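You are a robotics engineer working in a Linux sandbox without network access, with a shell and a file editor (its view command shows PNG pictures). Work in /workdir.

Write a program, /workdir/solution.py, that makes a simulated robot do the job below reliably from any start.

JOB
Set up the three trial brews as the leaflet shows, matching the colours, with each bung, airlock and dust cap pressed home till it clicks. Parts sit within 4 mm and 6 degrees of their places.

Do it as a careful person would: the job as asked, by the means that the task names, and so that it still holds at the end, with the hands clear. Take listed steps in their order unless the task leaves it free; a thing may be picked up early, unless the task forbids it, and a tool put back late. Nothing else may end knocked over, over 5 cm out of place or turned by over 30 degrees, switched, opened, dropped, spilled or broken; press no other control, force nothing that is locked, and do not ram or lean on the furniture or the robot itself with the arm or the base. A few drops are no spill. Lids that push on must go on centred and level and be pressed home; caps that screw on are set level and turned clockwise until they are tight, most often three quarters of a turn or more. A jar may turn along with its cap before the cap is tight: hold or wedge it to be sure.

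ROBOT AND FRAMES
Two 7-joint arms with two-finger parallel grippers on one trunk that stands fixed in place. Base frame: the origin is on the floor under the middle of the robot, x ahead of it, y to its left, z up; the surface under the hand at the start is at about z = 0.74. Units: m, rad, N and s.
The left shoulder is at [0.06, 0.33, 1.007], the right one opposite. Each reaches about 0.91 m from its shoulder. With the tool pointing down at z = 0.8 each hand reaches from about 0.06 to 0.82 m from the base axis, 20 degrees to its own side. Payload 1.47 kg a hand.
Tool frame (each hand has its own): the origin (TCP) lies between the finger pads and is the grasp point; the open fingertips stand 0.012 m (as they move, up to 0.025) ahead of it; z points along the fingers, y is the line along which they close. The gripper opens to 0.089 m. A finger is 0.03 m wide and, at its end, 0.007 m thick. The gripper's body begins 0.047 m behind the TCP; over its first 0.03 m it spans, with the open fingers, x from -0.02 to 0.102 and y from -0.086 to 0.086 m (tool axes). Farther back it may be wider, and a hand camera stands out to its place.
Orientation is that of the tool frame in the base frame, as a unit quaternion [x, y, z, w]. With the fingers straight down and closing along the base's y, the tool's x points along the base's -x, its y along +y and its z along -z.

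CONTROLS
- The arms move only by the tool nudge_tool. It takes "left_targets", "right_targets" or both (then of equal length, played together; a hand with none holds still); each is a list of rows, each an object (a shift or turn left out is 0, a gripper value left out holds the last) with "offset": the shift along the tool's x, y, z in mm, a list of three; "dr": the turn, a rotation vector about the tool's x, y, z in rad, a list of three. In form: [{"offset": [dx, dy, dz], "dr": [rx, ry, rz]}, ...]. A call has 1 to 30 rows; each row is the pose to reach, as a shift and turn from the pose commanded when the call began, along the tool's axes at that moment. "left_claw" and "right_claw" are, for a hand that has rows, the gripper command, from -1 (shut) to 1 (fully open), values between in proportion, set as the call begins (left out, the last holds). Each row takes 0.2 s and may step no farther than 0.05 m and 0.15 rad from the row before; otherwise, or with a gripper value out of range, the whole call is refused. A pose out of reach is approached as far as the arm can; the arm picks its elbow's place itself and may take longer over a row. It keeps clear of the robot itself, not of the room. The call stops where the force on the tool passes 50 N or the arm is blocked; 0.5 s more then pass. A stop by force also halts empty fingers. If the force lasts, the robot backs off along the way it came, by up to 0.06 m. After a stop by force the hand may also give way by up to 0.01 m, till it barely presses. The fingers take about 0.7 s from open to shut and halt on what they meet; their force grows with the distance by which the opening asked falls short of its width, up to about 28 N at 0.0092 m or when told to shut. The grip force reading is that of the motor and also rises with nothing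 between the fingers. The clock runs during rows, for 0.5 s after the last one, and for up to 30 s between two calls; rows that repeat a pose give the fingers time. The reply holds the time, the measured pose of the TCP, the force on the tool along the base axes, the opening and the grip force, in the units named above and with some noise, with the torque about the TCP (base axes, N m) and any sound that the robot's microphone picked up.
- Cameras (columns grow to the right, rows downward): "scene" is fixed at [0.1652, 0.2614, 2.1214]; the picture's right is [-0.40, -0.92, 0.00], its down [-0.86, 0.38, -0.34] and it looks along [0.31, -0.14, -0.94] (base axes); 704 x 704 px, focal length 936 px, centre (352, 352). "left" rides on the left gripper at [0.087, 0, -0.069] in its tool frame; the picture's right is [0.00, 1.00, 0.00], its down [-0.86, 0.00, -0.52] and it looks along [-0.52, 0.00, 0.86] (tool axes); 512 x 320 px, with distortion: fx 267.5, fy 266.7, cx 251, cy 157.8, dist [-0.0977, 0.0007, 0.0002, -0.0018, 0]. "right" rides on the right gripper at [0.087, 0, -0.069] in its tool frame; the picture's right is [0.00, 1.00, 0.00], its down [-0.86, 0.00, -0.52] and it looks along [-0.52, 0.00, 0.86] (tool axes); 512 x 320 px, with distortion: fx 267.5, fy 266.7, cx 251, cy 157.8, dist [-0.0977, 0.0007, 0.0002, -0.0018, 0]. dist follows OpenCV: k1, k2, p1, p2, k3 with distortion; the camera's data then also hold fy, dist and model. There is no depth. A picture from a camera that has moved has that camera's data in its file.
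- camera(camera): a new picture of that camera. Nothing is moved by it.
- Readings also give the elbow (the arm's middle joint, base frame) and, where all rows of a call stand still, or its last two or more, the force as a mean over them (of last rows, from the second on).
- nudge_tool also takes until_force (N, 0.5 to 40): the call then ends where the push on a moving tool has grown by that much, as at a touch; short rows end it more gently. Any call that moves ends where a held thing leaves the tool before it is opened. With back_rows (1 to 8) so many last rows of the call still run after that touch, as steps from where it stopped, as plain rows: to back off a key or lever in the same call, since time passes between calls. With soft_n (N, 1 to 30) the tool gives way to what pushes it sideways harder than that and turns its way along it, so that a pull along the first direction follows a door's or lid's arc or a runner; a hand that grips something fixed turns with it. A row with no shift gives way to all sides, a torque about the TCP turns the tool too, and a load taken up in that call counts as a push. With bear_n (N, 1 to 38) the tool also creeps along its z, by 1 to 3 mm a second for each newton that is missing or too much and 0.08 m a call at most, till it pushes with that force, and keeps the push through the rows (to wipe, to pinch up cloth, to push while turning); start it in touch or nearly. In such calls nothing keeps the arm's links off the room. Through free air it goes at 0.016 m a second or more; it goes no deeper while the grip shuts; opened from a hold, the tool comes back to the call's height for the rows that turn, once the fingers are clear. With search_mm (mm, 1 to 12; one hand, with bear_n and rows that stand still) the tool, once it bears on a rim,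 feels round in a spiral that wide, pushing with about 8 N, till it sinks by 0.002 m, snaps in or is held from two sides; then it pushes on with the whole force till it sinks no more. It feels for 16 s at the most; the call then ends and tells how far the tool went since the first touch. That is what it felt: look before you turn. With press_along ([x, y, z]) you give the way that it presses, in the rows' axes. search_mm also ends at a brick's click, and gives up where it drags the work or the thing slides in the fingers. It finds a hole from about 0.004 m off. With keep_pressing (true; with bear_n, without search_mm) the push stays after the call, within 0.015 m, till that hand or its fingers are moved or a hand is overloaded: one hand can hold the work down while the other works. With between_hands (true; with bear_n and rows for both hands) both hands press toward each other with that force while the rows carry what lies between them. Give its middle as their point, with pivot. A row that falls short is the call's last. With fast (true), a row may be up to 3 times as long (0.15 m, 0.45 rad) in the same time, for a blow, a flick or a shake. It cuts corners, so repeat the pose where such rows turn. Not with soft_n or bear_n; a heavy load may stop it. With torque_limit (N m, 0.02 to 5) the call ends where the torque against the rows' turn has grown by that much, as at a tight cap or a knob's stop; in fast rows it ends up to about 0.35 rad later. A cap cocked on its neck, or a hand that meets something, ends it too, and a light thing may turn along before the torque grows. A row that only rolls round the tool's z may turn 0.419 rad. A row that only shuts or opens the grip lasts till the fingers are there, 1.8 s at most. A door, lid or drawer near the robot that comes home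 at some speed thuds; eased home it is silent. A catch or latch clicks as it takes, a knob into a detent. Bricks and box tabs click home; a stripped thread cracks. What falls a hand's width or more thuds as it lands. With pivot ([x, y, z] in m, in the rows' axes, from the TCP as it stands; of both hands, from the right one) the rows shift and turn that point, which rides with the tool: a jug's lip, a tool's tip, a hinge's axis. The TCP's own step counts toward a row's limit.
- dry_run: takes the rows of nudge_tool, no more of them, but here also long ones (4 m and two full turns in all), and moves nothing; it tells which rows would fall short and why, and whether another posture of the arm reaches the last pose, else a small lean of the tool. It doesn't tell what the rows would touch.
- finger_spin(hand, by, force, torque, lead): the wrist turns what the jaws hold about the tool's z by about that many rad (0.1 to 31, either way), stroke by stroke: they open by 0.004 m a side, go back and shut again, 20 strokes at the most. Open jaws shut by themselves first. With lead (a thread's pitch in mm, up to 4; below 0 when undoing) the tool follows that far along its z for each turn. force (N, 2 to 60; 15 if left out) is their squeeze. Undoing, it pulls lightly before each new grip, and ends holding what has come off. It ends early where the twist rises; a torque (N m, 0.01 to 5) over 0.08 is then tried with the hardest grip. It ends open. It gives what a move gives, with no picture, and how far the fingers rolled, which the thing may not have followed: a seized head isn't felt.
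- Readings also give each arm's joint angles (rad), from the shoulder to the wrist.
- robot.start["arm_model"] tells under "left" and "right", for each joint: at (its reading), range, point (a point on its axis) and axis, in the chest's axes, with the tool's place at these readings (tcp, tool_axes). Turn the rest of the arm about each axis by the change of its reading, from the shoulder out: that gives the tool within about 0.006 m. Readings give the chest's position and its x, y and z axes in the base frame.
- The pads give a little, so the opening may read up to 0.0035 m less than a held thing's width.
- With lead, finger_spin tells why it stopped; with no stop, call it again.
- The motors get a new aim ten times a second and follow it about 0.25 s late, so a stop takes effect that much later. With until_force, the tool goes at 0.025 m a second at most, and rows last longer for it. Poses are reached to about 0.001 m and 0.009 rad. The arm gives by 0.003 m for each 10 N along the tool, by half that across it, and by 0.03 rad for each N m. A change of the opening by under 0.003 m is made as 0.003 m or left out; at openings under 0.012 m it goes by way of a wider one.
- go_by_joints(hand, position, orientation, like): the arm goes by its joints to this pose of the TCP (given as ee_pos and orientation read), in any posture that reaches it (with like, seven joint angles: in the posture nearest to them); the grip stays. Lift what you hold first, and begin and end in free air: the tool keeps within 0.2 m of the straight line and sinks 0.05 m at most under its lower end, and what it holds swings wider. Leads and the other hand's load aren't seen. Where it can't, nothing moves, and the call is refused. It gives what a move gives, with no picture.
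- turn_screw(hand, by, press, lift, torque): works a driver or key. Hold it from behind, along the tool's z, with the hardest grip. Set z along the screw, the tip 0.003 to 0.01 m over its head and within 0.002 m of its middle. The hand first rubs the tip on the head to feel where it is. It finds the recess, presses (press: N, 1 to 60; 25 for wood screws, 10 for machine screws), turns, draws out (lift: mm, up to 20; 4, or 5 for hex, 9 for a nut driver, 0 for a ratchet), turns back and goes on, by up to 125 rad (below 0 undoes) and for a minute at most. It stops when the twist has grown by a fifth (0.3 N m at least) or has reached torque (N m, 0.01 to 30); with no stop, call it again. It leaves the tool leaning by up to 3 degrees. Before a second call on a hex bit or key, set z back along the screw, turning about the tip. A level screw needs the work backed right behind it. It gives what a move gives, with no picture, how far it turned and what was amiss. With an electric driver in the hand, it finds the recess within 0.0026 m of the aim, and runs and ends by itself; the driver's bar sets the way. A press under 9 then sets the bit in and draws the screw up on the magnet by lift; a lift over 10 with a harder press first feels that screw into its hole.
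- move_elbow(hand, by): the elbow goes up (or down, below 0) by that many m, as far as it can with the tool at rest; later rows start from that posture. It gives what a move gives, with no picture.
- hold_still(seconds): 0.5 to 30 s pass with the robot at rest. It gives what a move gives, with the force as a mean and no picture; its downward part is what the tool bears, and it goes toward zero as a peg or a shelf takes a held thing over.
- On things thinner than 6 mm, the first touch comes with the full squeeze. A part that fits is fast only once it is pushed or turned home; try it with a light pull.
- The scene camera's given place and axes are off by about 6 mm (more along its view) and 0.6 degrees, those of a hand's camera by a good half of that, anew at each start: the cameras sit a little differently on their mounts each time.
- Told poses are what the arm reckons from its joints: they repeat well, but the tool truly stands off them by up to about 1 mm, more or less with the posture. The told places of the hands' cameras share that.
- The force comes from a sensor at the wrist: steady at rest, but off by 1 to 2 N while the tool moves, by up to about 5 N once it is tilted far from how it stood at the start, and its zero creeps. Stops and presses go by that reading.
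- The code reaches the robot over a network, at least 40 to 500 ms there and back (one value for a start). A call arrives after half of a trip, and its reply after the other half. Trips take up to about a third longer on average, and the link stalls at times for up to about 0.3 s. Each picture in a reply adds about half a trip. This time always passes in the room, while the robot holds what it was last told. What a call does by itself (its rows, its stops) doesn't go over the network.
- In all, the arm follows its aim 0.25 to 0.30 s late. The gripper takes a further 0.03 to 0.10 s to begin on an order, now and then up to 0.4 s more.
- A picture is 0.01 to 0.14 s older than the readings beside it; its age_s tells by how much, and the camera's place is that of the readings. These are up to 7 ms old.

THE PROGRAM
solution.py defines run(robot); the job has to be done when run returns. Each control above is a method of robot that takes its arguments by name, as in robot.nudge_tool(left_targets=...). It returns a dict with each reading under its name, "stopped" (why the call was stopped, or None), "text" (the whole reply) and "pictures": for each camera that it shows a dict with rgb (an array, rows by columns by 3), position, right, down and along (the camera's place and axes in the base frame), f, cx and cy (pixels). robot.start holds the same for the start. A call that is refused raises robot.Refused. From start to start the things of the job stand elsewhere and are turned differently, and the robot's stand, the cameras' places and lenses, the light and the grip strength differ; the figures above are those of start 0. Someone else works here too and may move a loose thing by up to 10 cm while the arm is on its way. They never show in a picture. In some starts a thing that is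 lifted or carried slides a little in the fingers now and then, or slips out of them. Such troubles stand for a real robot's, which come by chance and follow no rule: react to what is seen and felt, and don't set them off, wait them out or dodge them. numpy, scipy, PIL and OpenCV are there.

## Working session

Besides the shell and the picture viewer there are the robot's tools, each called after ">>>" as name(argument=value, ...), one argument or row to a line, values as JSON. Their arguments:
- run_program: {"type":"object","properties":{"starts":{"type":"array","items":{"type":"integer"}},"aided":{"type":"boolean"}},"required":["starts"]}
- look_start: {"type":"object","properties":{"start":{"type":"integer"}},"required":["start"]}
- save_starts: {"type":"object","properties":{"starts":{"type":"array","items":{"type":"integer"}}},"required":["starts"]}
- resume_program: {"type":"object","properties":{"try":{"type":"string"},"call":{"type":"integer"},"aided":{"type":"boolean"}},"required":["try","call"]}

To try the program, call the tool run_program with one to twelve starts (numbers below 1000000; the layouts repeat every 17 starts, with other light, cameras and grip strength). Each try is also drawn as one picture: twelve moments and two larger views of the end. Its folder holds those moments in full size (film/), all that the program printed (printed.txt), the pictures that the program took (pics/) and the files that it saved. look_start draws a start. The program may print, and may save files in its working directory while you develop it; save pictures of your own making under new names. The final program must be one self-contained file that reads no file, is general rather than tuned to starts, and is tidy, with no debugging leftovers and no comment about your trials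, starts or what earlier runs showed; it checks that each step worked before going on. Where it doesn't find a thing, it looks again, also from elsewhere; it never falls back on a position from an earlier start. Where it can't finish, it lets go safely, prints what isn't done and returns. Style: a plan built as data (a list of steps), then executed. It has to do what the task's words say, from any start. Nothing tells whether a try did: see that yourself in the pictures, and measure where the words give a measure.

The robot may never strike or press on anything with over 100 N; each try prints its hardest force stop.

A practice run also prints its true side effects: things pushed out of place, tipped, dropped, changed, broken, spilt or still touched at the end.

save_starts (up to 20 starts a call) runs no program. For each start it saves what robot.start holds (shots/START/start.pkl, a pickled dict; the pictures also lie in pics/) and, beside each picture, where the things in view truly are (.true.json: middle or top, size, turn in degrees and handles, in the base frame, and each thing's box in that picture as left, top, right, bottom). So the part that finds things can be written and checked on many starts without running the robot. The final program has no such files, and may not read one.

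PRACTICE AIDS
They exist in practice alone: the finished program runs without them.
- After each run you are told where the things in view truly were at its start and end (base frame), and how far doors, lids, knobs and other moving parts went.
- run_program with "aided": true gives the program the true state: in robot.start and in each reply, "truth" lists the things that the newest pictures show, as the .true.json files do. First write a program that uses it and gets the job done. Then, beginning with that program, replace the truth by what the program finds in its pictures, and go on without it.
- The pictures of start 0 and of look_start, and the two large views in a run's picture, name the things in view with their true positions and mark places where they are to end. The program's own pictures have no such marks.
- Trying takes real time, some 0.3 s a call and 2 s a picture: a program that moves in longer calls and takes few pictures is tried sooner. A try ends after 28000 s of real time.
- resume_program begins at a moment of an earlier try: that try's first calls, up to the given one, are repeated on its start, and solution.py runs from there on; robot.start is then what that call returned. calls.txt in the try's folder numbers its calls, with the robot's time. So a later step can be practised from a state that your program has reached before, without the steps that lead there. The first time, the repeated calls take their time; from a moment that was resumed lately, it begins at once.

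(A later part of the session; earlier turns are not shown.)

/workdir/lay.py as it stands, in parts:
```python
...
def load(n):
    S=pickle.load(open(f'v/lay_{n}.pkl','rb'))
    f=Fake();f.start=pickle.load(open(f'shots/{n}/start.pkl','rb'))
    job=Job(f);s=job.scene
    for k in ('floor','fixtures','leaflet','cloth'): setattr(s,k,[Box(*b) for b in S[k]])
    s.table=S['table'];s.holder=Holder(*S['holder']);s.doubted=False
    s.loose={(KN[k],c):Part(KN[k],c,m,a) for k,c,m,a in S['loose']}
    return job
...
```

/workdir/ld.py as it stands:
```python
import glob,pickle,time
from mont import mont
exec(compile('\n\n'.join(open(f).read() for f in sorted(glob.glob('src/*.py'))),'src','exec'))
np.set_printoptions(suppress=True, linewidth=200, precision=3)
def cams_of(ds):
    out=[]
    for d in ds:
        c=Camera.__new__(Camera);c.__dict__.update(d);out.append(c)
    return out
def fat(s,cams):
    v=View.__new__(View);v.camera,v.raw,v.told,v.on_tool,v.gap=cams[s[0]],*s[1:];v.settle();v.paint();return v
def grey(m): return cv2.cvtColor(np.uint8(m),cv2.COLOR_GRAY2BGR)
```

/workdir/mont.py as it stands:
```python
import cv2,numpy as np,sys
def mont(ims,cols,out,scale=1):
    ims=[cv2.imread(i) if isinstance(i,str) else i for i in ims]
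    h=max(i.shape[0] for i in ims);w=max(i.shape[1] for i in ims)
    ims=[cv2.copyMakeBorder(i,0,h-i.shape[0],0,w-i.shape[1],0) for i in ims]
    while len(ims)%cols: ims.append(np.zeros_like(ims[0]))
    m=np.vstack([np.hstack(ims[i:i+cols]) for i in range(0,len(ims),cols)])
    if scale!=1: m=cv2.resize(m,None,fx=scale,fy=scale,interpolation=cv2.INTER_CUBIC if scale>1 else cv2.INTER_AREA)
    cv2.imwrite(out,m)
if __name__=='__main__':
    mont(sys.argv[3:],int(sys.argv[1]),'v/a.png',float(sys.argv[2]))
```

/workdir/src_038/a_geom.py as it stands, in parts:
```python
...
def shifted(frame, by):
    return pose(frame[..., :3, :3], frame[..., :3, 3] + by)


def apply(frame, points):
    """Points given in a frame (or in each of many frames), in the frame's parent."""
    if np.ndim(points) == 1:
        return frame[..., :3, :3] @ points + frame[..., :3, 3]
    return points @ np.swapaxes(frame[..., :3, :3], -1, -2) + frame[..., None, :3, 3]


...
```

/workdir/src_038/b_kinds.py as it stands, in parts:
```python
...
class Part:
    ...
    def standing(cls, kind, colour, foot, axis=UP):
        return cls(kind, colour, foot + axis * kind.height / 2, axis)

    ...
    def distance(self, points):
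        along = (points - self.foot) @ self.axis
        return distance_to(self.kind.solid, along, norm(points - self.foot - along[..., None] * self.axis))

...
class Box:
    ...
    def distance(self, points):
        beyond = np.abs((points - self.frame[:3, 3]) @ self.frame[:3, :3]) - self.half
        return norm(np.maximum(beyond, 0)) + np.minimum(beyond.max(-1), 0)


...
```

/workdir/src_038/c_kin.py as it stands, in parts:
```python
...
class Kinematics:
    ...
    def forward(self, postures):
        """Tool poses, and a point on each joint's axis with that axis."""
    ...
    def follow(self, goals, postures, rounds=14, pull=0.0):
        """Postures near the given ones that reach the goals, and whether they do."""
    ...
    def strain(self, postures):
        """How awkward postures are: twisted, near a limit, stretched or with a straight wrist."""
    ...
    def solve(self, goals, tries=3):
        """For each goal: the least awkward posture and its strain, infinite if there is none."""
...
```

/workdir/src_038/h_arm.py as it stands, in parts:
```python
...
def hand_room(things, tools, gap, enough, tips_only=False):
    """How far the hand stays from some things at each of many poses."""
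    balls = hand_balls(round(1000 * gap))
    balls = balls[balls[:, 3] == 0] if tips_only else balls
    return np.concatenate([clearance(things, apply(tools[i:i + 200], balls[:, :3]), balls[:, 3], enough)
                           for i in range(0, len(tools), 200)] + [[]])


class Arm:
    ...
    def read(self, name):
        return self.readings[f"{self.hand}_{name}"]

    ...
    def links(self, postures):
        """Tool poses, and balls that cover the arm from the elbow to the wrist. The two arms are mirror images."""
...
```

```bash
cd /workdir && cat > q30.py <<'E'
exec(open('ld.py').read())
s0=pickle.load(open('runs/039_start209/start.pkl','rb'));s1=pickle.load(open('runs/040_start209/start.pkl','rb'))
print(s1['text'][:600]); print(s0.keys())
r=dict(s0); 
if 'pictures' not in r or 'left' not in r['pictures']:
    print('no pics')
import glob
st=pickle.load(open(glob.glob('shots/*/start.pkl')[0],'rb'))
r['pictures']=st['pictures']
if 'arm_model' not in r: r['arm_model']=st['arm_model']; print('model from other')
arm=Arm(None,r,'left')
q0=np.array(s0['left_joint angles']);q1=np.array(s1['left_joint angles'])
print(arm.kinematics.forward([q0,q1])[0][:,:3,3], arm.kinematics.strain(np.array([q0,q1])))
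brews=[Part.standing(BREW_WITH[k],'',np.array(p)) for k,p in ((BUNG,(0.638,-0.189,0.754)),(BUNG,(0.618,-0.1,0.754)),(AIRLOCK,(0.598,-0.013,0.754)))]
print([b.top for b in brews])
for t in np.linspace(0,1,11):
    q=q0+t*(q1-q0); tools,m,rad=arm.links(q[None])
    d=[[float(b.distance(mm))-rr for mm,rr in zip(m[0],rad)] for b in brews]
    print(round(t,1),tools[0,:3,3],np.min(d,0),hand_room(brews,tools,0.03,0.06), m[0,-2:].ravel())
E
python3 q30.py; python3 mont.py 2 1 runs/039_start209/pics/457_scene.png runs/040_start209/pics/459_scene.png
```

```text
clock: 579.5
left_ee_pos: [0.6238, -0.1849, 1.0063]
left_orientation: [0.712, -0.1, 0.69, 0.089]
left_force: [-5.0, 4.6, -1.4]
left_ft_torque: [0.32, 0.21, -0.31]
left_finger_gap: 0.0291
left_grip_force: 27.0
left_joint angles: [1.621, 1.517, -1.464, 1.15, 2.859, -0.211, -1.381]
left_elbow: [0.0969, 0.035, 1.0169]
right_ee_pos: [0.2798, -0.33, 1.127]
right_orientation: [1.0, -0.002, 0.001, -0.001]
right_force: [0.7, 0.4, 0.1]
right_ft_torque: [-0.08, 0.09, 0.0]
right_finger_gap: 0.0464
right_grip_force: 0.1
right_joint angles: [0.093, -0.838, -0.049, 2.246, -0.035, 1.731, 0.058]
right_elbow: [
dict_keys(['stopped', 'text', 'clock', 'left_ee_pos', 'left_orientation', 'left_force', 'left_ft_torque', 'left_finger_gap', 'left_grip_force', 'left_joint angles', 'left_elbow', 'right_ee_pos', 'right_orientation', 'right_force', 'right_ft_torque', 'right_finger_gap', 'right_grip_force', 'right_joint angles', 'right_elbow', 'chest position', 'chest axes', 'stops so far', 'pictures', 'arm_model'])
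no pics
[[ 0.555 -0.097  1.005]
 [ 0.624 -0.185  1.006]] [0.277 3.13 ]
[array([ 0.638, -0.189,  0.903]), array([ 0.618, -0.1  ,  0.903]), array([ 0.598, -0.013,  0.955])]
0.0 [ 0.555 -0.097  1.005] [0.409 0.397 0.312 0.352 0.289 0.237 0.232 0.193] [0.057] [ 0.296 -0.105  0.959  0.319 -0.015  0.923]
0.1 [ 0.595 -0.047  0.967] [0.394 0.385 0.298 0.334 0.266 0.217 0.191 0.167] [-0.002] [ 0.339 -0.102  0.942  0.342 -0.009  0.905]
0.2 [0.621 0.001 0.94 ] [0.381 0.377 0.288 0.32  0.249 0.2   0.153 0.143] [-0.013] [ 0.377 -0.097  0.931  0.363 -0.006  0.892]
0.3 [0.639 0.038 0.926] [0.373 0.372 0.283 0.311 0.236 0.186 0.121 0.122] [-0.013] [ 0.41  -0.092  0.929  0.383 -0.006  0.885]
0.4 [0.651 0.062 0.92 ] [0.368 0.37  0.284 0.308 0.229 0.175 0.096 0.104] [-0.018] [ 0.436 -0.089  0.935  0.401 -0.011  0.883]
0.5 [0.66  0.068 0.923] [0.366 0.372 0.29  0.31  0.228 0.169 0.082 0.091] [-0.011] [ 0.453 -0.092  0.949  0.415 -0.022  0.887]
0.6 [0.667 0.056 0.931] [0.368 0.377 0.301 0.318 0.234 0.169 0.082 0.086] [-0.016] [ 0.46  -0.102  0.968  0.425 -0.041  0.897]
0.7 [0.672 0.023 0.945] [0.373 0.386 0.319 0.331 0.246 0.177 0.098 0.094] [-0.021] [ 0.455 -0.118  0.991  0.427 -0.067  0.91 ]
0.8 [ 0.67  -0.029  0.963] [0.382 0.4   0.343 0.349 0.266 0.195 0.131 0.115] [-0.012] [ 0.438 -0.141  1.014  0.42  -0.1    0.925]
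0.9 [ 0.656 -0.099  0.985] [0.393 0.417 0.372 0.372 0.293 0.225 0.176 0.141] [0.011] [ 0.408 -0.17   1.034  0.4   -0.138  0.939]
1.0 [ 0.624 -0.185  1.006] [0.407 0.437 0.407 0.4   0.327 0.265 0.227 0.185] [0.06] [ 0.365 -0.201  1.048  0.367 -0.181  0.95 ]
```

View /workdir/v/a.png

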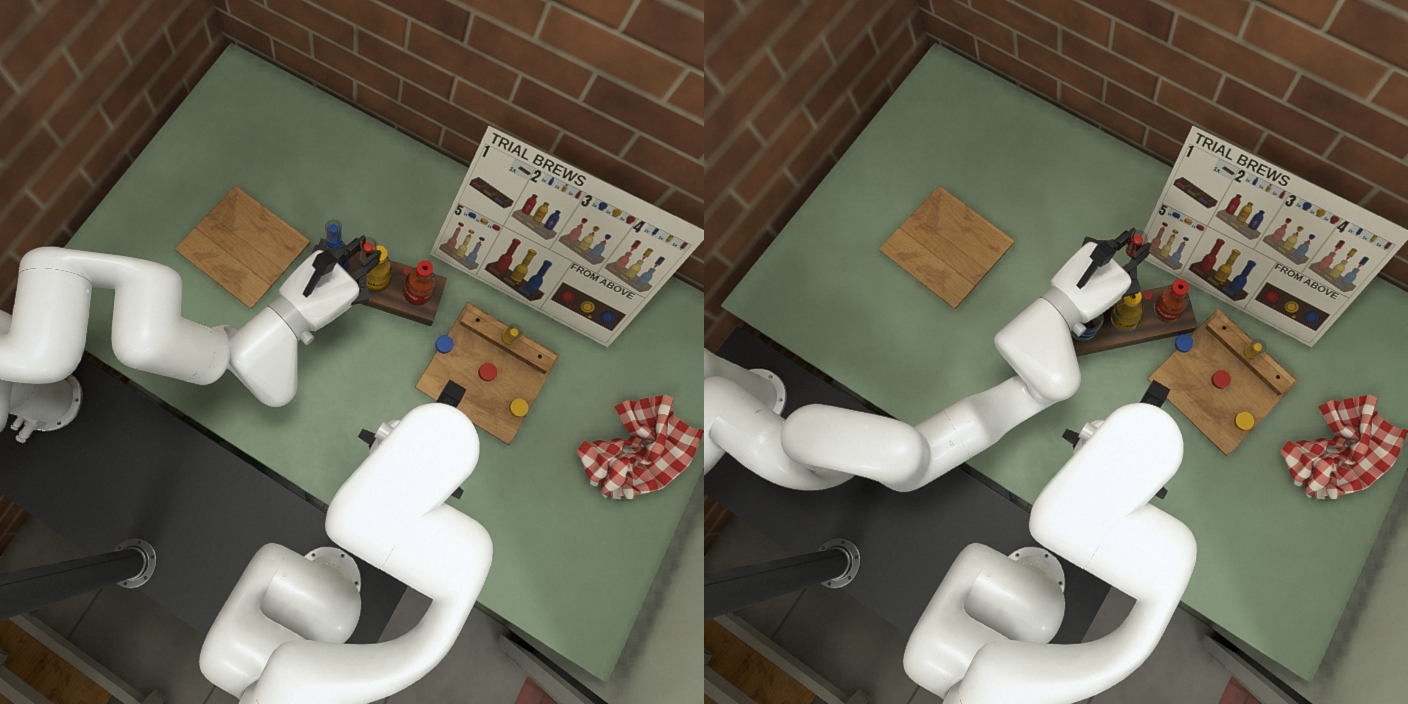

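```bash
cd /workdir && cat dev_tail.py | head -80; ls runs/*/rec.pkl | wc -l; head -c 900 runs/029_start108/calls.log
```

```text
# ---- dev only
import time, pickle, sys, traceback, os, functools
np.set_printoptions(suppress=True, linewidth=200, precision=3)
TRUE_NAME = {"bottle": "trial bottle", "bung": "bored bung", "airlock": "airlock", "dust cap": "dust cap"}
class Dev:
    out = None; depth = 0; truth = {}; clock = 0; job = None; n = 0; fresh = []; pics = 0
def log(*a):
    print(f"{Dev.n:4d} {Dev.clock:5.0f} " + " " * Dev.depth + " ".join(str(x) for x in a), file=Dev.out, flush=True)
def mm(v): return np.round(1000 * np.asarray(v), 1).tolist()
def versus(part, fresh=False):
    s = f"{part} at {np.round(part.middle, 3).tolist()} lean {np.degrees(part.lean):.1f} az {np.degrees(np.arctan2(part.axis[1], part.axis[0])):.0f}"
    ts = [t for t in (Dev.fresh if fresh else [t for ts in Dev.truth.values() for t in ts]) if t["name"] == TRUE_NAME.get(part.kind.name)]
    if ts:
        t = min(ts, key=lambda t: norm(part.middle - t["centre"]))
        s += f" | ERR {mm(part.middle - t['centre'])} tilt {t['tilt']}"
    return s
def describe(r):
    if r is None: return None
    T = r.tool
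    fam = tuple(x if isinstance(x, (str, int)) else round(float(x), 3) for x in r.hold.family)
    return f"{r.arm.hand[0]} fam{fam} c{r.cost:.1f}(h{r.hold.cost:.1f}) lean{np.degrees(angle_between(T[:3,2],-UP)):.0f} az{np.degrees(np.arctan2(T[1,2],T[0,2])):.0f} op{r.opening*1000:.0f}"
class Proxy:
    def __init__(s, robot, record=True):
        s.robot, s.start, s.Refused = robot, robot.start, robot.Refused
        s.rec = open("rec.pkl", "wb") if record else None
        s.calls = open("calls.log" if record else os.devnull, "w")
        s.keep(("start", {}, robot.start))
    def keep(s, item):
        name, kw, r = item
        if isinstance(r, dict):
            Dev.clock = r.get("clock", Dev.clock)
            if r.get("truth"):
                Dev.fresh = r["truth"]
                for t in r["truth"]:
                    old = [o for o in Dev.truth.get(t["name"], []) if norm(np.array(o["centre"]) - t["centre"]) > 0.012]
                    Dev.truth[t["name"]] = old + [t]
            r = dict(r, pictures={h: {k: v for k, v in p.items() if k != "rgb"} for h, p in (r.get("pictures") or {}).items()})
        if s.rec: pickle.dump((name, kw, r), s.rec); s.rec.flush()
    def __getattr__(s, name):
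        def call(**kw):
            try:
                r = getattr(s.robot, name)(**kw)
            except s.Refused as e:
                s.keep((name, kw, str(e))); print("REFUSED", name, e, file=s.calls); raise
            Dev.n += 1
            s.keep((name, kw, r))
            h = kw.get("hand") or ("left" if "left_targets" in kw else "right")
            if name not in ("camera", "hold_still"):
                rows = kw.get(h + "_targets")
                brief = {k: v for k, v in kw.items() if k not in ("hand", "like", "orientation", "position", h + "_targets", "press_along")}
                line = f"{name} {h} {len(rows) if rows else ''} {np.round(rows[-1]['offset'], 1).tolist() if rows else ''} {brief} -> {r[h + '_ee_pos']} F{r[h + '_force']} M{r[h + '_ft_torque']} gap {r[h + '_finger_gap']} {r['stopped'] or ''} {r.get('heard') or ''}"
                print(Dev.n, Dev.clock, line, file=s.calls, flush=True)
                if r.get("heard") or (r["stopped"] and "until_force" not in kw): log("!", r["stopped"] or "", r.get("heard") or "")
            return r
        return call
def trace(cls, name, before=None, after=None):
    inner = getattr(cls, name, None)
    if inner is None: return
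    @functools.wraps(inner)
    def outer(self, *a, **k):
        if before: log(name, before(self, *a, **k)); Dev.depth += 1
        try:
            r = inner(self, *a, **k)
        except Trouble as e:
            if not getattr(e, "logged", 0): log("TROUBLE in", name, ":", e); e.logged = 1
            raise
        finally:
            if before: Dev.depth -= 1
        if after:
            text = after(self, r, *a, **k)
            if text: log("=", name, text)
        return r
    setattr(cls, name, outer)
exec(DEV_TRACES)
real_run = run
def run(robot, record=True):
    Dev.out = open("log.txt", "w") if record else sys.stdout
    t0 = time.process_time()
74
1 1.3 nudge_tool right 1 [0, 0, 0] {'right_claw': 1.0} -> [0.3938, -0.2437, 1.0494] F[0.2, 0.1, -0.1] M[-0.02, 0.03, -0.01] gap 0.0887  
2 3.9 go_by_joints left   {} -> [0.382, 0.2508, 1.0942] F[0.1, -0.2, -0.2] M[0.02, 0.02, 0.0] gap 0.0887  
3 6.5 go_by_joints left   {} -> [0.2791, 0.3296, 1.1271] F[0.0, -0.1, 0.1] M[0.01, 0.0, 0.0] gap 0.0887  
4 9.9 go_by_joints right   {} -> [0.4252, -0.2046, 1.073] F[0.3, -0.2, 0.1] M[0.04, 0.04, 0.0] gap 0.0887  
5 13.4 go_by_joints right   {} -> [0.4382, -0.1283, 1.0483] F[0.6, -1.1, 0.0] M[0.11, 0.05, 0.08] gap 0.0887  
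8 17.7 go_by_joints right   {} -> [0.5675, -0.2239, 1.089] F[1.3, 0.2, 0.2] M[0.0, 0.12, -0.04] gap 0.0887  
9 19.9 go_by_joints right   {} -> [0.4273, -0.3412, 1.0484] F[1.0, 0.3, 0.3] M[-0.04, 0.13, 0.03] gap 0.0887  
12 24.0 go_by_joints right   {} -> [0.5989, -0.3226, 1.1297] F[1.5, -0.2, 0.4] M[0.01, 0.13, 0.04] gap 0.0887  
```

```bash
cd /workdir && cat > q31.py <<'E'
import pickle,glob,numpy as np,collections,re
np.set_printoptions(suppress=True,linewidth=200,precision=2)
rows=[];ref=collections.Counter();refs=[]
for f in sorted(glob.glob('runs/*/rec.pkl')):
    fh=open(f,'rb');last=None;n=0
    while True:
        try: name,kw,r=pickle.load(fh)
        except Exception: break
        if name=='go_by_joints':
            h=kw['hand'];q0=np.array(last[h+'_joint angles'])
            if isinstance(r,dict):
                rows.append((f,n,h,q0,np.array(kw['like']),np.array(r[h+'_joint angles']),r['clock']-last['clock'],r['text'],last[h+'_finger_gap'],last[h+'_grip_force']))
            else: ref[re.sub(r'[-\d.]+','#',r)]+=1; refs.append((f,n,h,q0,np.array(kw['like']),r,last[h+'_grip_force']))
        if isinstance(r,dict):
            n+=1
            if 'clock' in r and 'left_joint angles' in r: last=r
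pickle.dump((rows,refs),open('gbj.pkl','wb'))
d=np.array([np.abs(r[4]-r[5]).max() for r in rows])
print(len(rows),np.percentile(d,[50,90,99,99.9,100]), (d>0.05).sum(),(d>0.2).sum())
for k,v in ref.most_common(): print(v,k)
for i in np.argsort(-d)[:25]:
    r=rows[i];print(r[0][5:-8],r[1],r[2],r[3],r[4],r[5],round(r[6],1),r[9])
E
python3 q31.py
```

```text
13592 [0.02 0.06 0.18 0.29 0.93] 2028 88
584 it found no way there; nothing moved
029_start114 90 left [ 1.39 -0.56  0.22  2.32 -1.06  1.22  1.51] [ 1.22 -0.93  0.21  2.38 -0.94  0.93  1.09] [ 2.15 -0.9  -0.18  2.33 -1.41  1.55  1.32] 1.7 27.7
029_start112 410 right [-0.06  0.08 -0.01  2.3  -0.28  0.93 -0.8 ] [ 0.51 -0.17  0.01  2.25 -0.62  1.25  0.34] [ 0.04 -0.1   0.09  2.37 -0.37  0.93 -0.37] 2.0 28.7
015_start4 128 left [ 0.33 -0.06  0.12  2.48 -0.54  1.03 -0.77] [ 0.62 -0.15  0.2   2.2   0.08  0.8  -0.55] [ 0.33 -0.06  0.11  2.48 -0.55  1.03 -0.77] 0.8 2.3
024_start5 99 right [-0.01  0.04  0.28  2.4   1.98  0.58 -0.66] [ 0.76 -0.02  0.05  2.4   1.86  0.95 -2.14] [ 0.28 -0.03  0.54  2.4   1.87  0.96 -2.14] 2.7 27.3
016_start4 120 left [ 0.6   0.07 -0.02  2.04 -0.19  0.83  0.7 ] [-0.26  0.02 -0.    2.02  0.    1.1   0.79] [ 0.14  0.03 -0.4   2.02  0.01  1.1   0.78] 4.9 0.1
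026_start19 139 left [ 0.06  0.1  -0.01  2.1   0.    0.94  2.14] [ 0.9   0.01 -0.    2.55 -1.24  0.93  2.4 ] [ 0.54  0.01  0.37  2.55 -1.24  0.94  2.4 ] 2.6 0.0
019_start3 327 right [ 0.96  0.15 -0.02  1.81 -0.89  1.42  1.96] [ 0.16  0.01  0.01  2.07 -1.44  0.2   1.58] [ 0.51  0.01 -0.35  2.07 -1.45  0.2   1.58] 2.5 0.0
019_start11 382 right [ 0.06  0.02  0.13  2.03 -0.01  1.09  0.33] [ 0.6   0.04 -0.    2.02  0.    1.08  0.34] [ 0.27  0.04  0.33  2.03 -0.01  1.07  0.34] 1.4 27.8
016_start2 669 right [-0.46  0.02 -0.22  2.36  0.26  0.95  0.72] [-0.9  -0.03 -0.01  2.24  0.36  1.1   0.99] [-0.57 -0.03 -0.33  2.24  0.36  1.09  0.99] 2.3 0.0
026_start28 629 right [-0.17  0.2  -0.02  2.15  0.01  0.8   0.84] [ 0.51 -0.04  0.    2.04  0.    1.15  0.5 ] [ 0.18 -0.04  0.32  2.04  0.02  1.14  0.49] 2.0 28.0
026_start29 67 left [ 1.29 -0.04  0.14  2.33 -1.43  1.06  1.68] [ 1.76 -0.02  0.02  2.35 -1.22  1.42  2.09] [ 1.44 -0.02  0.34  2.35 -1.22  1.42  2.09] 1.6 27.4
033_start5111 588 right [-0.15  0.19 -0.04  2.15  0.01  0.8   0.84] [ 0.51 -0.04  0.    2.04  0.    1.14  0.51] [ 0.2  -0.04  0.3   2.04  0.01  1.15  0.5 ] 3.2 27.8
027_start48 451 left [ 0.57  0.07 -0.08  2.21 -0.34  1.06 -0.88] [ 0.02  0.    0.    2.34  0.    0.8  -0.5 ] [ 0.32  0.   -0.29  2.34  0.    0.8  -0.5 ] 1.5 0.0
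019_start3 186 right [ 0.49 -0.01  0.1   2.21 -0.44  1.23  0.95] [ 0.98  0.06 -0.    1.95 -0.84  1.69  2.2 ] [ 0.7   0.06  0.29  1.95 -0.85  1.7   2.21] 2.3 0.1
019_start7 174 right [-0.01  0.01 -0.08  2.34 -0.    0.78 -0.88] [ 0.63  0.03  0.    2.04  0.01  1.05 -0.55] [ 0.35  0.03  0.29  2.04  0.    1.06 -0.54] 3.8 24.6
019_start7 100 left [ 0.12  0.06  0.14  1.61 -0.01  1.47  0.52] [ 0.54 -0.03  0.    1.94  0.    1.24  0.54] [ 0.26 -0.04  0.28  1.95  0.01  1.23  0.54] 1.8 27.2
019_start7 101 left [ 0.26 -0.04  0.28  1.95  0.01  1.23  0.54] [ 0.54 -0.    0.    2.05  0.    1.1   0.54] [ 0.26 -0.01  0.28  2.06  0.    1.09  0.55] 1.7 28.3
020_start15 957 right [0.52 0.03 0.05 2.18 0.07 1.15 0.78] [ 1.03 -0.    0.    1.97 -0.83  1.34  1.91] [ 0.75 -0.    0.28  1.97 -0.82  1.34  1.91] 2.8 0.0
030_start119 130 left [ 0.19  0.34  0.78  1.93 -0.06  0.29 -0.65] [ 1.2   1.   -0.22  1.36 -0.23 -0.28  0.4 ] [ 1.16  0.99 -0.11  1.38 -0.02 -0.28  0.12] 2.4 28.1
014_start10 133 left [ 0.54  0.04  0.07  2.07 -0.01  1.04  1.66] [ 0.94  0.03  0.    2.06 -0.04  1.4  -0.09] [ 0.67  0.03  0.28  2.06 -0.04  1.4  -0.09] 3.3 0.1
027_start45 148 right [-0.12 -0.18 -0.04  2.1   0.13  1.14 -0.46] [ 0.3   0.01  0.    1.9  -0.42  0.9   0.96] [ 0.03  0.02  0.27  1.9  -0.43  0.91  0.96] 2.6 0.0
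016_start2 458 right [-0.42 -0.12  0.    2.37  0.    0.88  0.1 ] [-0.91 -0.01 -0.01  2.25  0.    0.9  -0.39] [-0.64 -0.02 -0.27  2.25 -0.01  0.9  -0.38] 2.3 0.0
023_start3 362 right [ 0.24 -0.03  0.19  2.54  0.14 -0.32  0.31] [ 0.55 -0.02  0.01  2.55  0.05 -0.67 -0.03] [ 0.29 -0.02  0.27  2.55  0.06 -0.67 -0.03] 1.5 27.7
026_start24 721 right [ 0.68 -0.03 -0.24  2.57 -0.07 -0.83 -0.95] [ 0.23 -0.04 -0.13  2.54 -1.41 -0.73 -1.27] [ 0.49 -0.04 -0.4   2.54 -1.42 -0.73 -1.28] 2.4 0.0
029_start112 303 right [ 0.23  0.    0.2   2.15 -0.08  1.33 -0.19] [ 0.56  0.01  0.01  2.32 -0.18  1.13 -0.38] [ 0.3   0.01  0.27  2.31 -0.17  1.14 -0.38] 2.0 0.1
```

```bash
cd /workdir && cat >> q30.py <<'E'
K=arm.kinematics
goal=K.forward(q1)[0]
print('low',K.low,'high',K.high)
print('follow',K.follow(goal,[q0]), K.strain(K.follow(goal,[q0])[0]))
there,s=K.solve(shifted(goal,-0.075*UP),2);print('there',there,s)
p,ok=K.follow(goal,there,6);print(p,ok,K.strain(p))
for tries in (2,3,8): print(K.solve(goal,tries))
qq=p[0]
for t in np.linspace(0,1,6):
    q=q0+t*(qq-q0); tools,m,rad=arm.links(q[None]); print(q,tools[0,:3,3],hand_room(brews,tools,0.03,0.06))
print(s0['right_joint angles'],s0['right_ee_pos'])
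E
python3 q30.py | tail -16; python3 - <<'E'
import pickle,numpy as np
np.set_printoptions(suppress=True,linewidth=200,precision=2)
rows,refs=pickle.load(open('/workdir/gbj.pkl','rb'))
a=np.array([(r[3][5]*r[4][5]<0, r[6]>10, np.abs(r[3]-r[4]).max()) for r in refs]);print(a.mean(0), np.percentile(a[:,2],[0,5,25,50,75]))
b=np.array([(r[3][5]*r[4][5]<0, r[9]>10, np.abs(r[3]-r[4]).max()) for r in rows]);print(b.mean(0))
for r in sorted(refs,key=lambda r:np.abs(r[3]-r[4]).max())[:25]: print(r[0][5:-8],r[1],r[2],r[3],r[4],r[6])
E
```

```text
0.9 [ 0.656 -0.099  0.985] [0.393 0.417 0.372 0.372 0.293 0.225 0.176 0.141] [0.011] [ 0.408 -0.17   1.034  0.4   -0.138  0.939]
1.0 [ 0.624 -0.185  1.006] [0.407 0.437 0.407 0.4   0.327 0.265 0.227 0.185] [0.06] [ 0.365 -0.201  1.048  0.367 -0.181  0.95 ]
low [-2.854 -1.825 -2.854  0.148 -2.854 -1.458 -2.854] high [2.854 1.859 2.854 2.959 2.854 2.907 2.854]
follow (array([[ 1.036,  1.   , -0.047,  1.292,  0.99 , -0.934, -0.663]]), array([ True])) [0.066]
there [[ 0.98   1.17   0.035  1.222  0.888 -1.024 -0.592]] [0.053]
[[ 0.982  1.003  0.046  1.28   0.953 -0.969 -0.705]] [ True] [0.063]
(array([[ 0.905,  0.603, -0.044,  1.614, -2.254,  0.812,  2.482]]), array([0.454]))
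(array([[ 0.991,  1.002,  0.03 ,  1.282,  0.96 , -0.963, -0.698]]), array([0.063]))
(array([[ 0.988,  1.002,  0.035,  1.282,  0.958, -0.965, -0.7  ]]), array([0.063]))
[ 1.002  0.684  0.003  1.943  0.824 -1.175 -0.372] [ 0.555 -0.097  1.005] [0.057]
[ 0.998  0.748  0.012  1.81   0.85  -1.134 -0.439] [ 0.571 -0.118  1.005] [0.057]
[ 0.994  0.812  0.02   1.678  0.876 -1.093 -0.505] [ 0.585 -0.137  1.005] [0.06]
[ 0.99   0.875  0.029  1.545  0.901 -1.051 -0.572] [ 0.599 -0.155  1.005] [0.06]
[ 0.986  0.939  0.037  1.413  0.927 -1.01  -0.638] [ 0.612 -0.171  1.005] [0.06]
[ 0.982  1.003  0.046  1.28   0.953 -0.969 -0.705] [ 0.624 -0.185  1.006] [0.06]
[0.093, -0.838, -0.049, 2.246, -0.035, 1.731, 0.058] [0.28, -0.3301, 1.1269]
[0.76 1.   1.15] [0.12 0.34 1.11 1.18 1.18]
[0.05 0.36 0.76]
020_start12 107 left [ 0.98  1.13  1.29  2.   -1.24  2.57  3.06] [ 1.01  1.02  1.24  2.01 -1.19  2.5   3.  ] 27.3
026_start29 80 left [ 1.45 -0.02  0.36  2.36 -1.2   1.46  2.14] [ 1.58  0.13  0.26  2.27 -1.18  1.48  2.25] 27.9
026_start29 125 left [ 1.75  0.35  0.    2.34 -1.44  1.46  2.7 ] [ 1.84  0.25  0.01  2.46 -1.29  1.51  2.73] 27.6
026_start29 108 left [ 1.45 -0.02  0.36  2.36 -1.2   1.46  2.14] [ 1.59  0.05  0.26  2.37 -1.09  1.54  2.31] 27.2
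020_start12 83 left [ 0.96  0.81  1.22  2.01 -1.23  2.31  2.88] [ 1.1   0.76  1.06  2.03 -1.15  2.25  2.87] 27.9
026_start29 94 left [ 1.45 -0.02  0.36  2.36 -1.2   1.46  2.14] [ 1.62  0.11  0.24  2.3  -1.04  1.54  2.31] 28.2
020_start12 77 left [ 1.74  0.19  0.11  2.12 -1.19  1.56  2.27] [ 1.85  0.36  0.02  2.06 -1.17  1.55  2.41] 27.8
029_start114 75 left [ 1.67 -0.19  0.14  2.25 -1.23  1.57  1.94] [ 1.74 -0.02  0.1   2.19 -1.21  1.56  2.09] 27.7
037_start182 141 left [ 2.04 -0.11 -0.24  2.4  -0.45  1.3   2.08] [ 2.01  0.05 -0.19  2.29 -0.62  1.36  2.2 ] 26.2
020_start12 81 left [ 1.57  0.56  0.37  1.99 -1.28  1.69  2.61] [ 1.7   0.47  0.26  2.03 -1.09  1.75  2.62] 27.8
026_start29 128 left [ 1.78  0.27  0.04  2.44 -1.33  1.5   2.72] [ 1.93  0.14  0.01  2.58 -1.15  1.56  2.77] 28.0
037_start182 131 left [ 1.51 -0.15  0.18  2.44 -0.21  1.1   1.92] [ 1.69 -0.11  0.1   2.4  -0.41  1.28  2.05] 26.0
029_start114 69 left [ 1.64 -0.18  0.07  2.24 -1.3   1.46  1.81] [ 1.86 -0.18  0.01  2.24 -1.21  1.65  2.  ] 27.6
020_start12 107 left [ 0.98  1.13  1.29  2.   -1.24  2.57  3.06] [ 1.05  0.9   1.18  2.03 -1.15  2.43  2.93] 27.3
020_start12 110 left [ 0.98  1.13  1.29  2.   -1.24  2.57  3.06] [ 1.05  0.9   1.18  2.03 -1.15  2.43  2.93] 28.1
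020_start12 78 left [ 1.66  0.37  0.23  2.05 -1.21  1.61  2.43] [ 1.93  0.53 -0.04  2.   -1.15  1.53  2.56] 27.6
020_start12 70 left [ 1.57 -0.15  0.12  2.23 -1.3   1.44  1.83] [ 1.85 -0.15  0.01  2.23 -1.21  1.65  2.02] 28.4
026_start29 80 left [ 1.45 -0.02  0.36  2.36 -1.2   1.46  2.14] [ 1.7   0.27  0.16  2.17 -1.17  1.51  2.36] 27.9
026_start29 83 left [ 1.45 -0.02  0.36  2.36 -1.2   1.46  2.14] [ 1.7   0.27  0.16  2.17 -1.17  1.51  2.36] 27.8
026_start29 125 left [ 1.75  0.35  0.    2.34 -1.44  1.46  2.7 ] [ 1.93  0.14  0.01  2.58 -1.15  1.56  2.77] 27.6
037_start182 132 left [ 2.04 -0.11 -0.24  2.39 -0.45  1.3   2.08] [ 1.81 -0.08  0.09  2.37 -0.61  1.45  2.17] 26.2
026_start29 108 left [ 1.45 -0.02  0.36  2.36 -1.2   1.46  2.14] [ 1.74  0.11  0.16  2.38 -0.98  1.62  2.47] 27.2
026_start29 111 left [ 1.45 -0.02  0.36  2.36 -1.2   1.46  2.14] [ 1.74  0.11  0.16  2.38 -0.98  1.62  2.47] 28.4
029_start114 78 left [ 1.67 -0.18  0.14  2.25 -1.23  1.57  1.95] [ 1.81  0.15  0.05  2.14 -1.19  1.55  2.25] 27.2
020_start12 83 left [ 0.96  0.81  1.22  2.01 -1.23  2.31  2.88] [ 1.24  0.72  0.89  2.05 -1.07  2.18  2.86] 27.9
```

```bash
cd /workdir && cat > solution.py <<'E'
import numpy as np
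def show(r):
    print(r["clock"], r["left_ee_pos"], r["left_joint angles"], r["left_force"], r["stopped"])
def run(robot):
    try:
        show(robot.go_by_joints(hand="left", position=[0.624, -0.185, 1.006], orientation=[0.712, -0.1, 0.69, 0.089], like=[0.982, 1.003, 0.046, 1.28, 0.953, -0.969, -0.705]))
    except robot.Refused as e: print("refused", e)
E
```

```text
(no output)
```

>>> resume_program(
  try="038_start209",
  call=412,
)

```text
start 209: the program ran to its end; ended at 580 s after 1 calls; force stops 0; side effects: brew red lock is still touched; brew blue lock is still touched; picture: runs/041_start209/film.png
truly, at the start (base frame, m): bottle holder middle [0.617, -0.102, 0.76], turned 103.0 degrees; trial bottle middle [0.599, 0.279, 0.817], turned 8.0 degrees; trial bottle middle [0.578, 0.115, 0.817], turned -165.0 degrees; trial bottle middle [0.473, 0.238, 0.817], turned 174.0 degrees; bored bung middle [0.473, -0.487, 0.764], turned -119.0 degrees; airlock middle [0.723, -0.335, 0.755], turned -3.0 degrees; dust cap middle [0.571, -0.395, 0.756], turned -91.0 degrees; bored bung middle [0.468, -0.313, 0.764], turned 36.0 degrees; airlock middle [0.651, -0.397, 0.788], turned -91.0 degrees; dust cap middle [0.538, -0.483, 0.756], turned -134.0 degrees; bored bung middle [0.514, -0.378, 0.764], turned 149.0 degrees; airlock middle [0.646, -0.538, 0.755], turned -84.0 degrees; dust cap middle [0.575, -0.291, 0.756], turned 97.0 degrees; bottle board middle [0.545, 0.191, 0.745], turned -97.0 degrees; gingham napkin middle [0.576, -0.718, 0.761], its own corners [[0.541, -0.667, 0.74], [0.487, -0.739, 0.74], [0.686, -0.816, 0.74], [0.647, -0.649, 0.74]], 32% lying open
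truly, at the end (base frame, m): bottle holder middle [0.593, -0.224, 0.76], turned 134.0 degrees; trial bottle middle [0.657, -0.288, 0.821], turned 37.0 degrees; trial bottle middle [0.594, -0.223, 0.821], turned -165.0 degrees; trial bottle middle [0.534, -0.165, 0.824], turned -155.0 degrees; bored bung middle [0.657, -0.288, 0.89], turned -28.0 degrees; airlock middle [0.637, -0.19, 0.992], turned 31.0 degrees; dust cap middle [0.589, -0.453, 0.756], turned -104.0 degrees; bored bung middle [0.594, -0.223, 0.889], turned 83.0 degrees; airlock middle [0.666, -0.476, 0.788], turned -105.0 degrees; dust cap middle [0.537, -0.531, 0.756], turned -148.0 degrees; bored bung middle [0.539, -0.173, 0.893], turned -149.0 degrees; airlock middle [0.544, -0.179, 0.922], turned 84.0 degrees; dust cap middle [0.618, -0.353, 0.756], turned 83.0 degrees; trial brew leaflet middle [0.843, -0.372, 0.873], turned -88.0 degrees; airlock board middle [0.593, -0.457, 0.756], turned -105.0 degrees
579.5 [0.6225, -0.1856, 1.0051] [1.634, 1.518, -1.457, 1.175, 2.806, -0.192, -1.335] [-4.2, 3.4, -0.9] None
```

```bash
cd /workdir && cat > solution.py <<'E'
import numpy as np
from scipy.spatial.transform import Rotation as R
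def show(r):
    print(r["clock"], r["left_ee_pos"], r["left_joint angles"], r["left_force"], r["stopped"], r["right_ee_pos"])
def run(robot):
    s = robot.start
    A = R.from_quat(s["left_orientation"]); d = A.inv().apply(np.array([0.624, -0.185, 1.006]) - s["left_ee_pos"])
    def dry():
        r = robot.dry_run(left_targets=[{"offset": (1000 * d * k).tolist()} for k in (0.25, 0.5, 0.75, 1, 1.5, 2)])
        print({k: v for k, v in r.items() if not k.startswith(("left_", "right_", "chest", "pictures", "text"))}); print(r["text"][-500:])
    dry()
    B = R.from_quat(s["right_orientation"]); e = B.inv().apply([0, -0.15, 0])
    show(robot.nudge_tool(right_targets=[{"offset": (1000 * e * k / 5).tolist()} for k in range(1, 6)]))
    dry()
    try:
        show(robot.go_by_joints(hand="left", position=[0.624, -0.185, 1.006], orientation=[0.712, -0.1, 0.69, 0.089], like=[0.982, 1.003, 0.046, 1.28, 0.953, -0.969, -0.705]))
    except robot.Refused as e: print("refused", e)
E
```

```text
(no output)
```

>>> resume_program(
  try="038_start209",
  call=412,
)

```text
start 209: the program ran to its end; ended at 578 s after 4 calls; force stops 0; side effects: brew red lock is still touched; picture: runs/042_start209/film.png
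truly, at the start (base frame, m): bottle holder middle [0.617, -0.102, 0.76], turned 103.0 degrees; trial bottle middle [0.599, 0.279, 0.817], turned 8.0 degrees; trial bottle middle [0.578, 0.115, 0.817], turned -165.0 degrees; trial bottle middle [0.473, 0.238, 0.817], turned 174.0 degrees; bored bung middle [0.473, -0.487, 0.764], turned -119.0 degrees; airlock middle [0.723, -0.335, 0.755], turned -3.0 degrees; dust cap middle [0.571, -0.395, 0.756], turned -91.0 degrees; bored bung middle [0.468, -0.313, 0.764], turned 36.0 degrees; airlock middle [0.651, -0.397, 0.788], turned -91.0 degrees; dust cap middle [0.538, -0.483, 0.756], turned -134.0 degrees; bored bung middle [0.514, -0.378, 0.764], turned 149.0 degrees; airlock middle [0.646, -0.538, 0.755], turned -84.0 degrees; dust cap middle [0.575, -0.291, 0.756], turned 97.0 degrees; bottle board middle [0.545, 0.191, 0.745], turned -97.0 degrees; gingham napkin middle [0.576, -0.718, 0.761], its own corners [[0.541, -0.667, 0.74], [0.487, -0.739, 0.74], [0.686, -0.816, 0.74], [0.647, -0.649, 0.74]], 32% lying open
truly, at the end (base frame, m): bottle holder middle [0.617, -0.101, 0.76], turned 103.0 degrees; trial bottle middle [0.638, -0.189, 0.821], turned 6.0 degrees; trial bottle middle [0.618, -0.1, 0.821], turned 164.0 degrees; trial bottle middle [0.598, -0.013, 0.821], turned 174.0 degrees; bored bung middle [0.638, -0.189, 0.89], turned -59.0 degrees; airlock middle [0.569, -0.101, 0.991], turned 33.0 degrees; dust cap middle [0.571, -0.395, 0.756], turned -91.0 degrees; bored bung middle [0.618, -0.1, 0.889], turned 51.0 degrees; airlock middle [0.651, -0.397, 0.788], turned -91.0 degrees; dust cap middle [0.538, -0.483, 0.756], turned -134.0 degrees; bored bung middle [0.598, -0.013, 0.889], turned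 -180.0 degrees; airlock middle [0.598, -0.013, 0.919], turned 54.0 degrees; dust cap middle [0.575, -0.291, 0.756], turned 97.0 degrees; bottle board middle [0.544, 0.191, 0.745], turned -97.0 degrees; airlock board middle [0.576, -0.395, 0.756], turned -91.0 degrees; trial brew leaflet middle [0.843, -0.372, 0.873], turned -88.0 degrees
{'stopped': None, 'every row is in reach': ''}
every row is in reach
577.9 [0.555, -0.0975, 1.0043] [1.004, 0.684, 0.003, 1.943, 0.824, -1.176, -0.372] [-0.2, -0.8, 0.8] None [0.2803, -0.4807, 1.1276]
{'stopped': None, 'every row is in reach': ''}
every row is in reach
refused it found no way there; nothing moved
```

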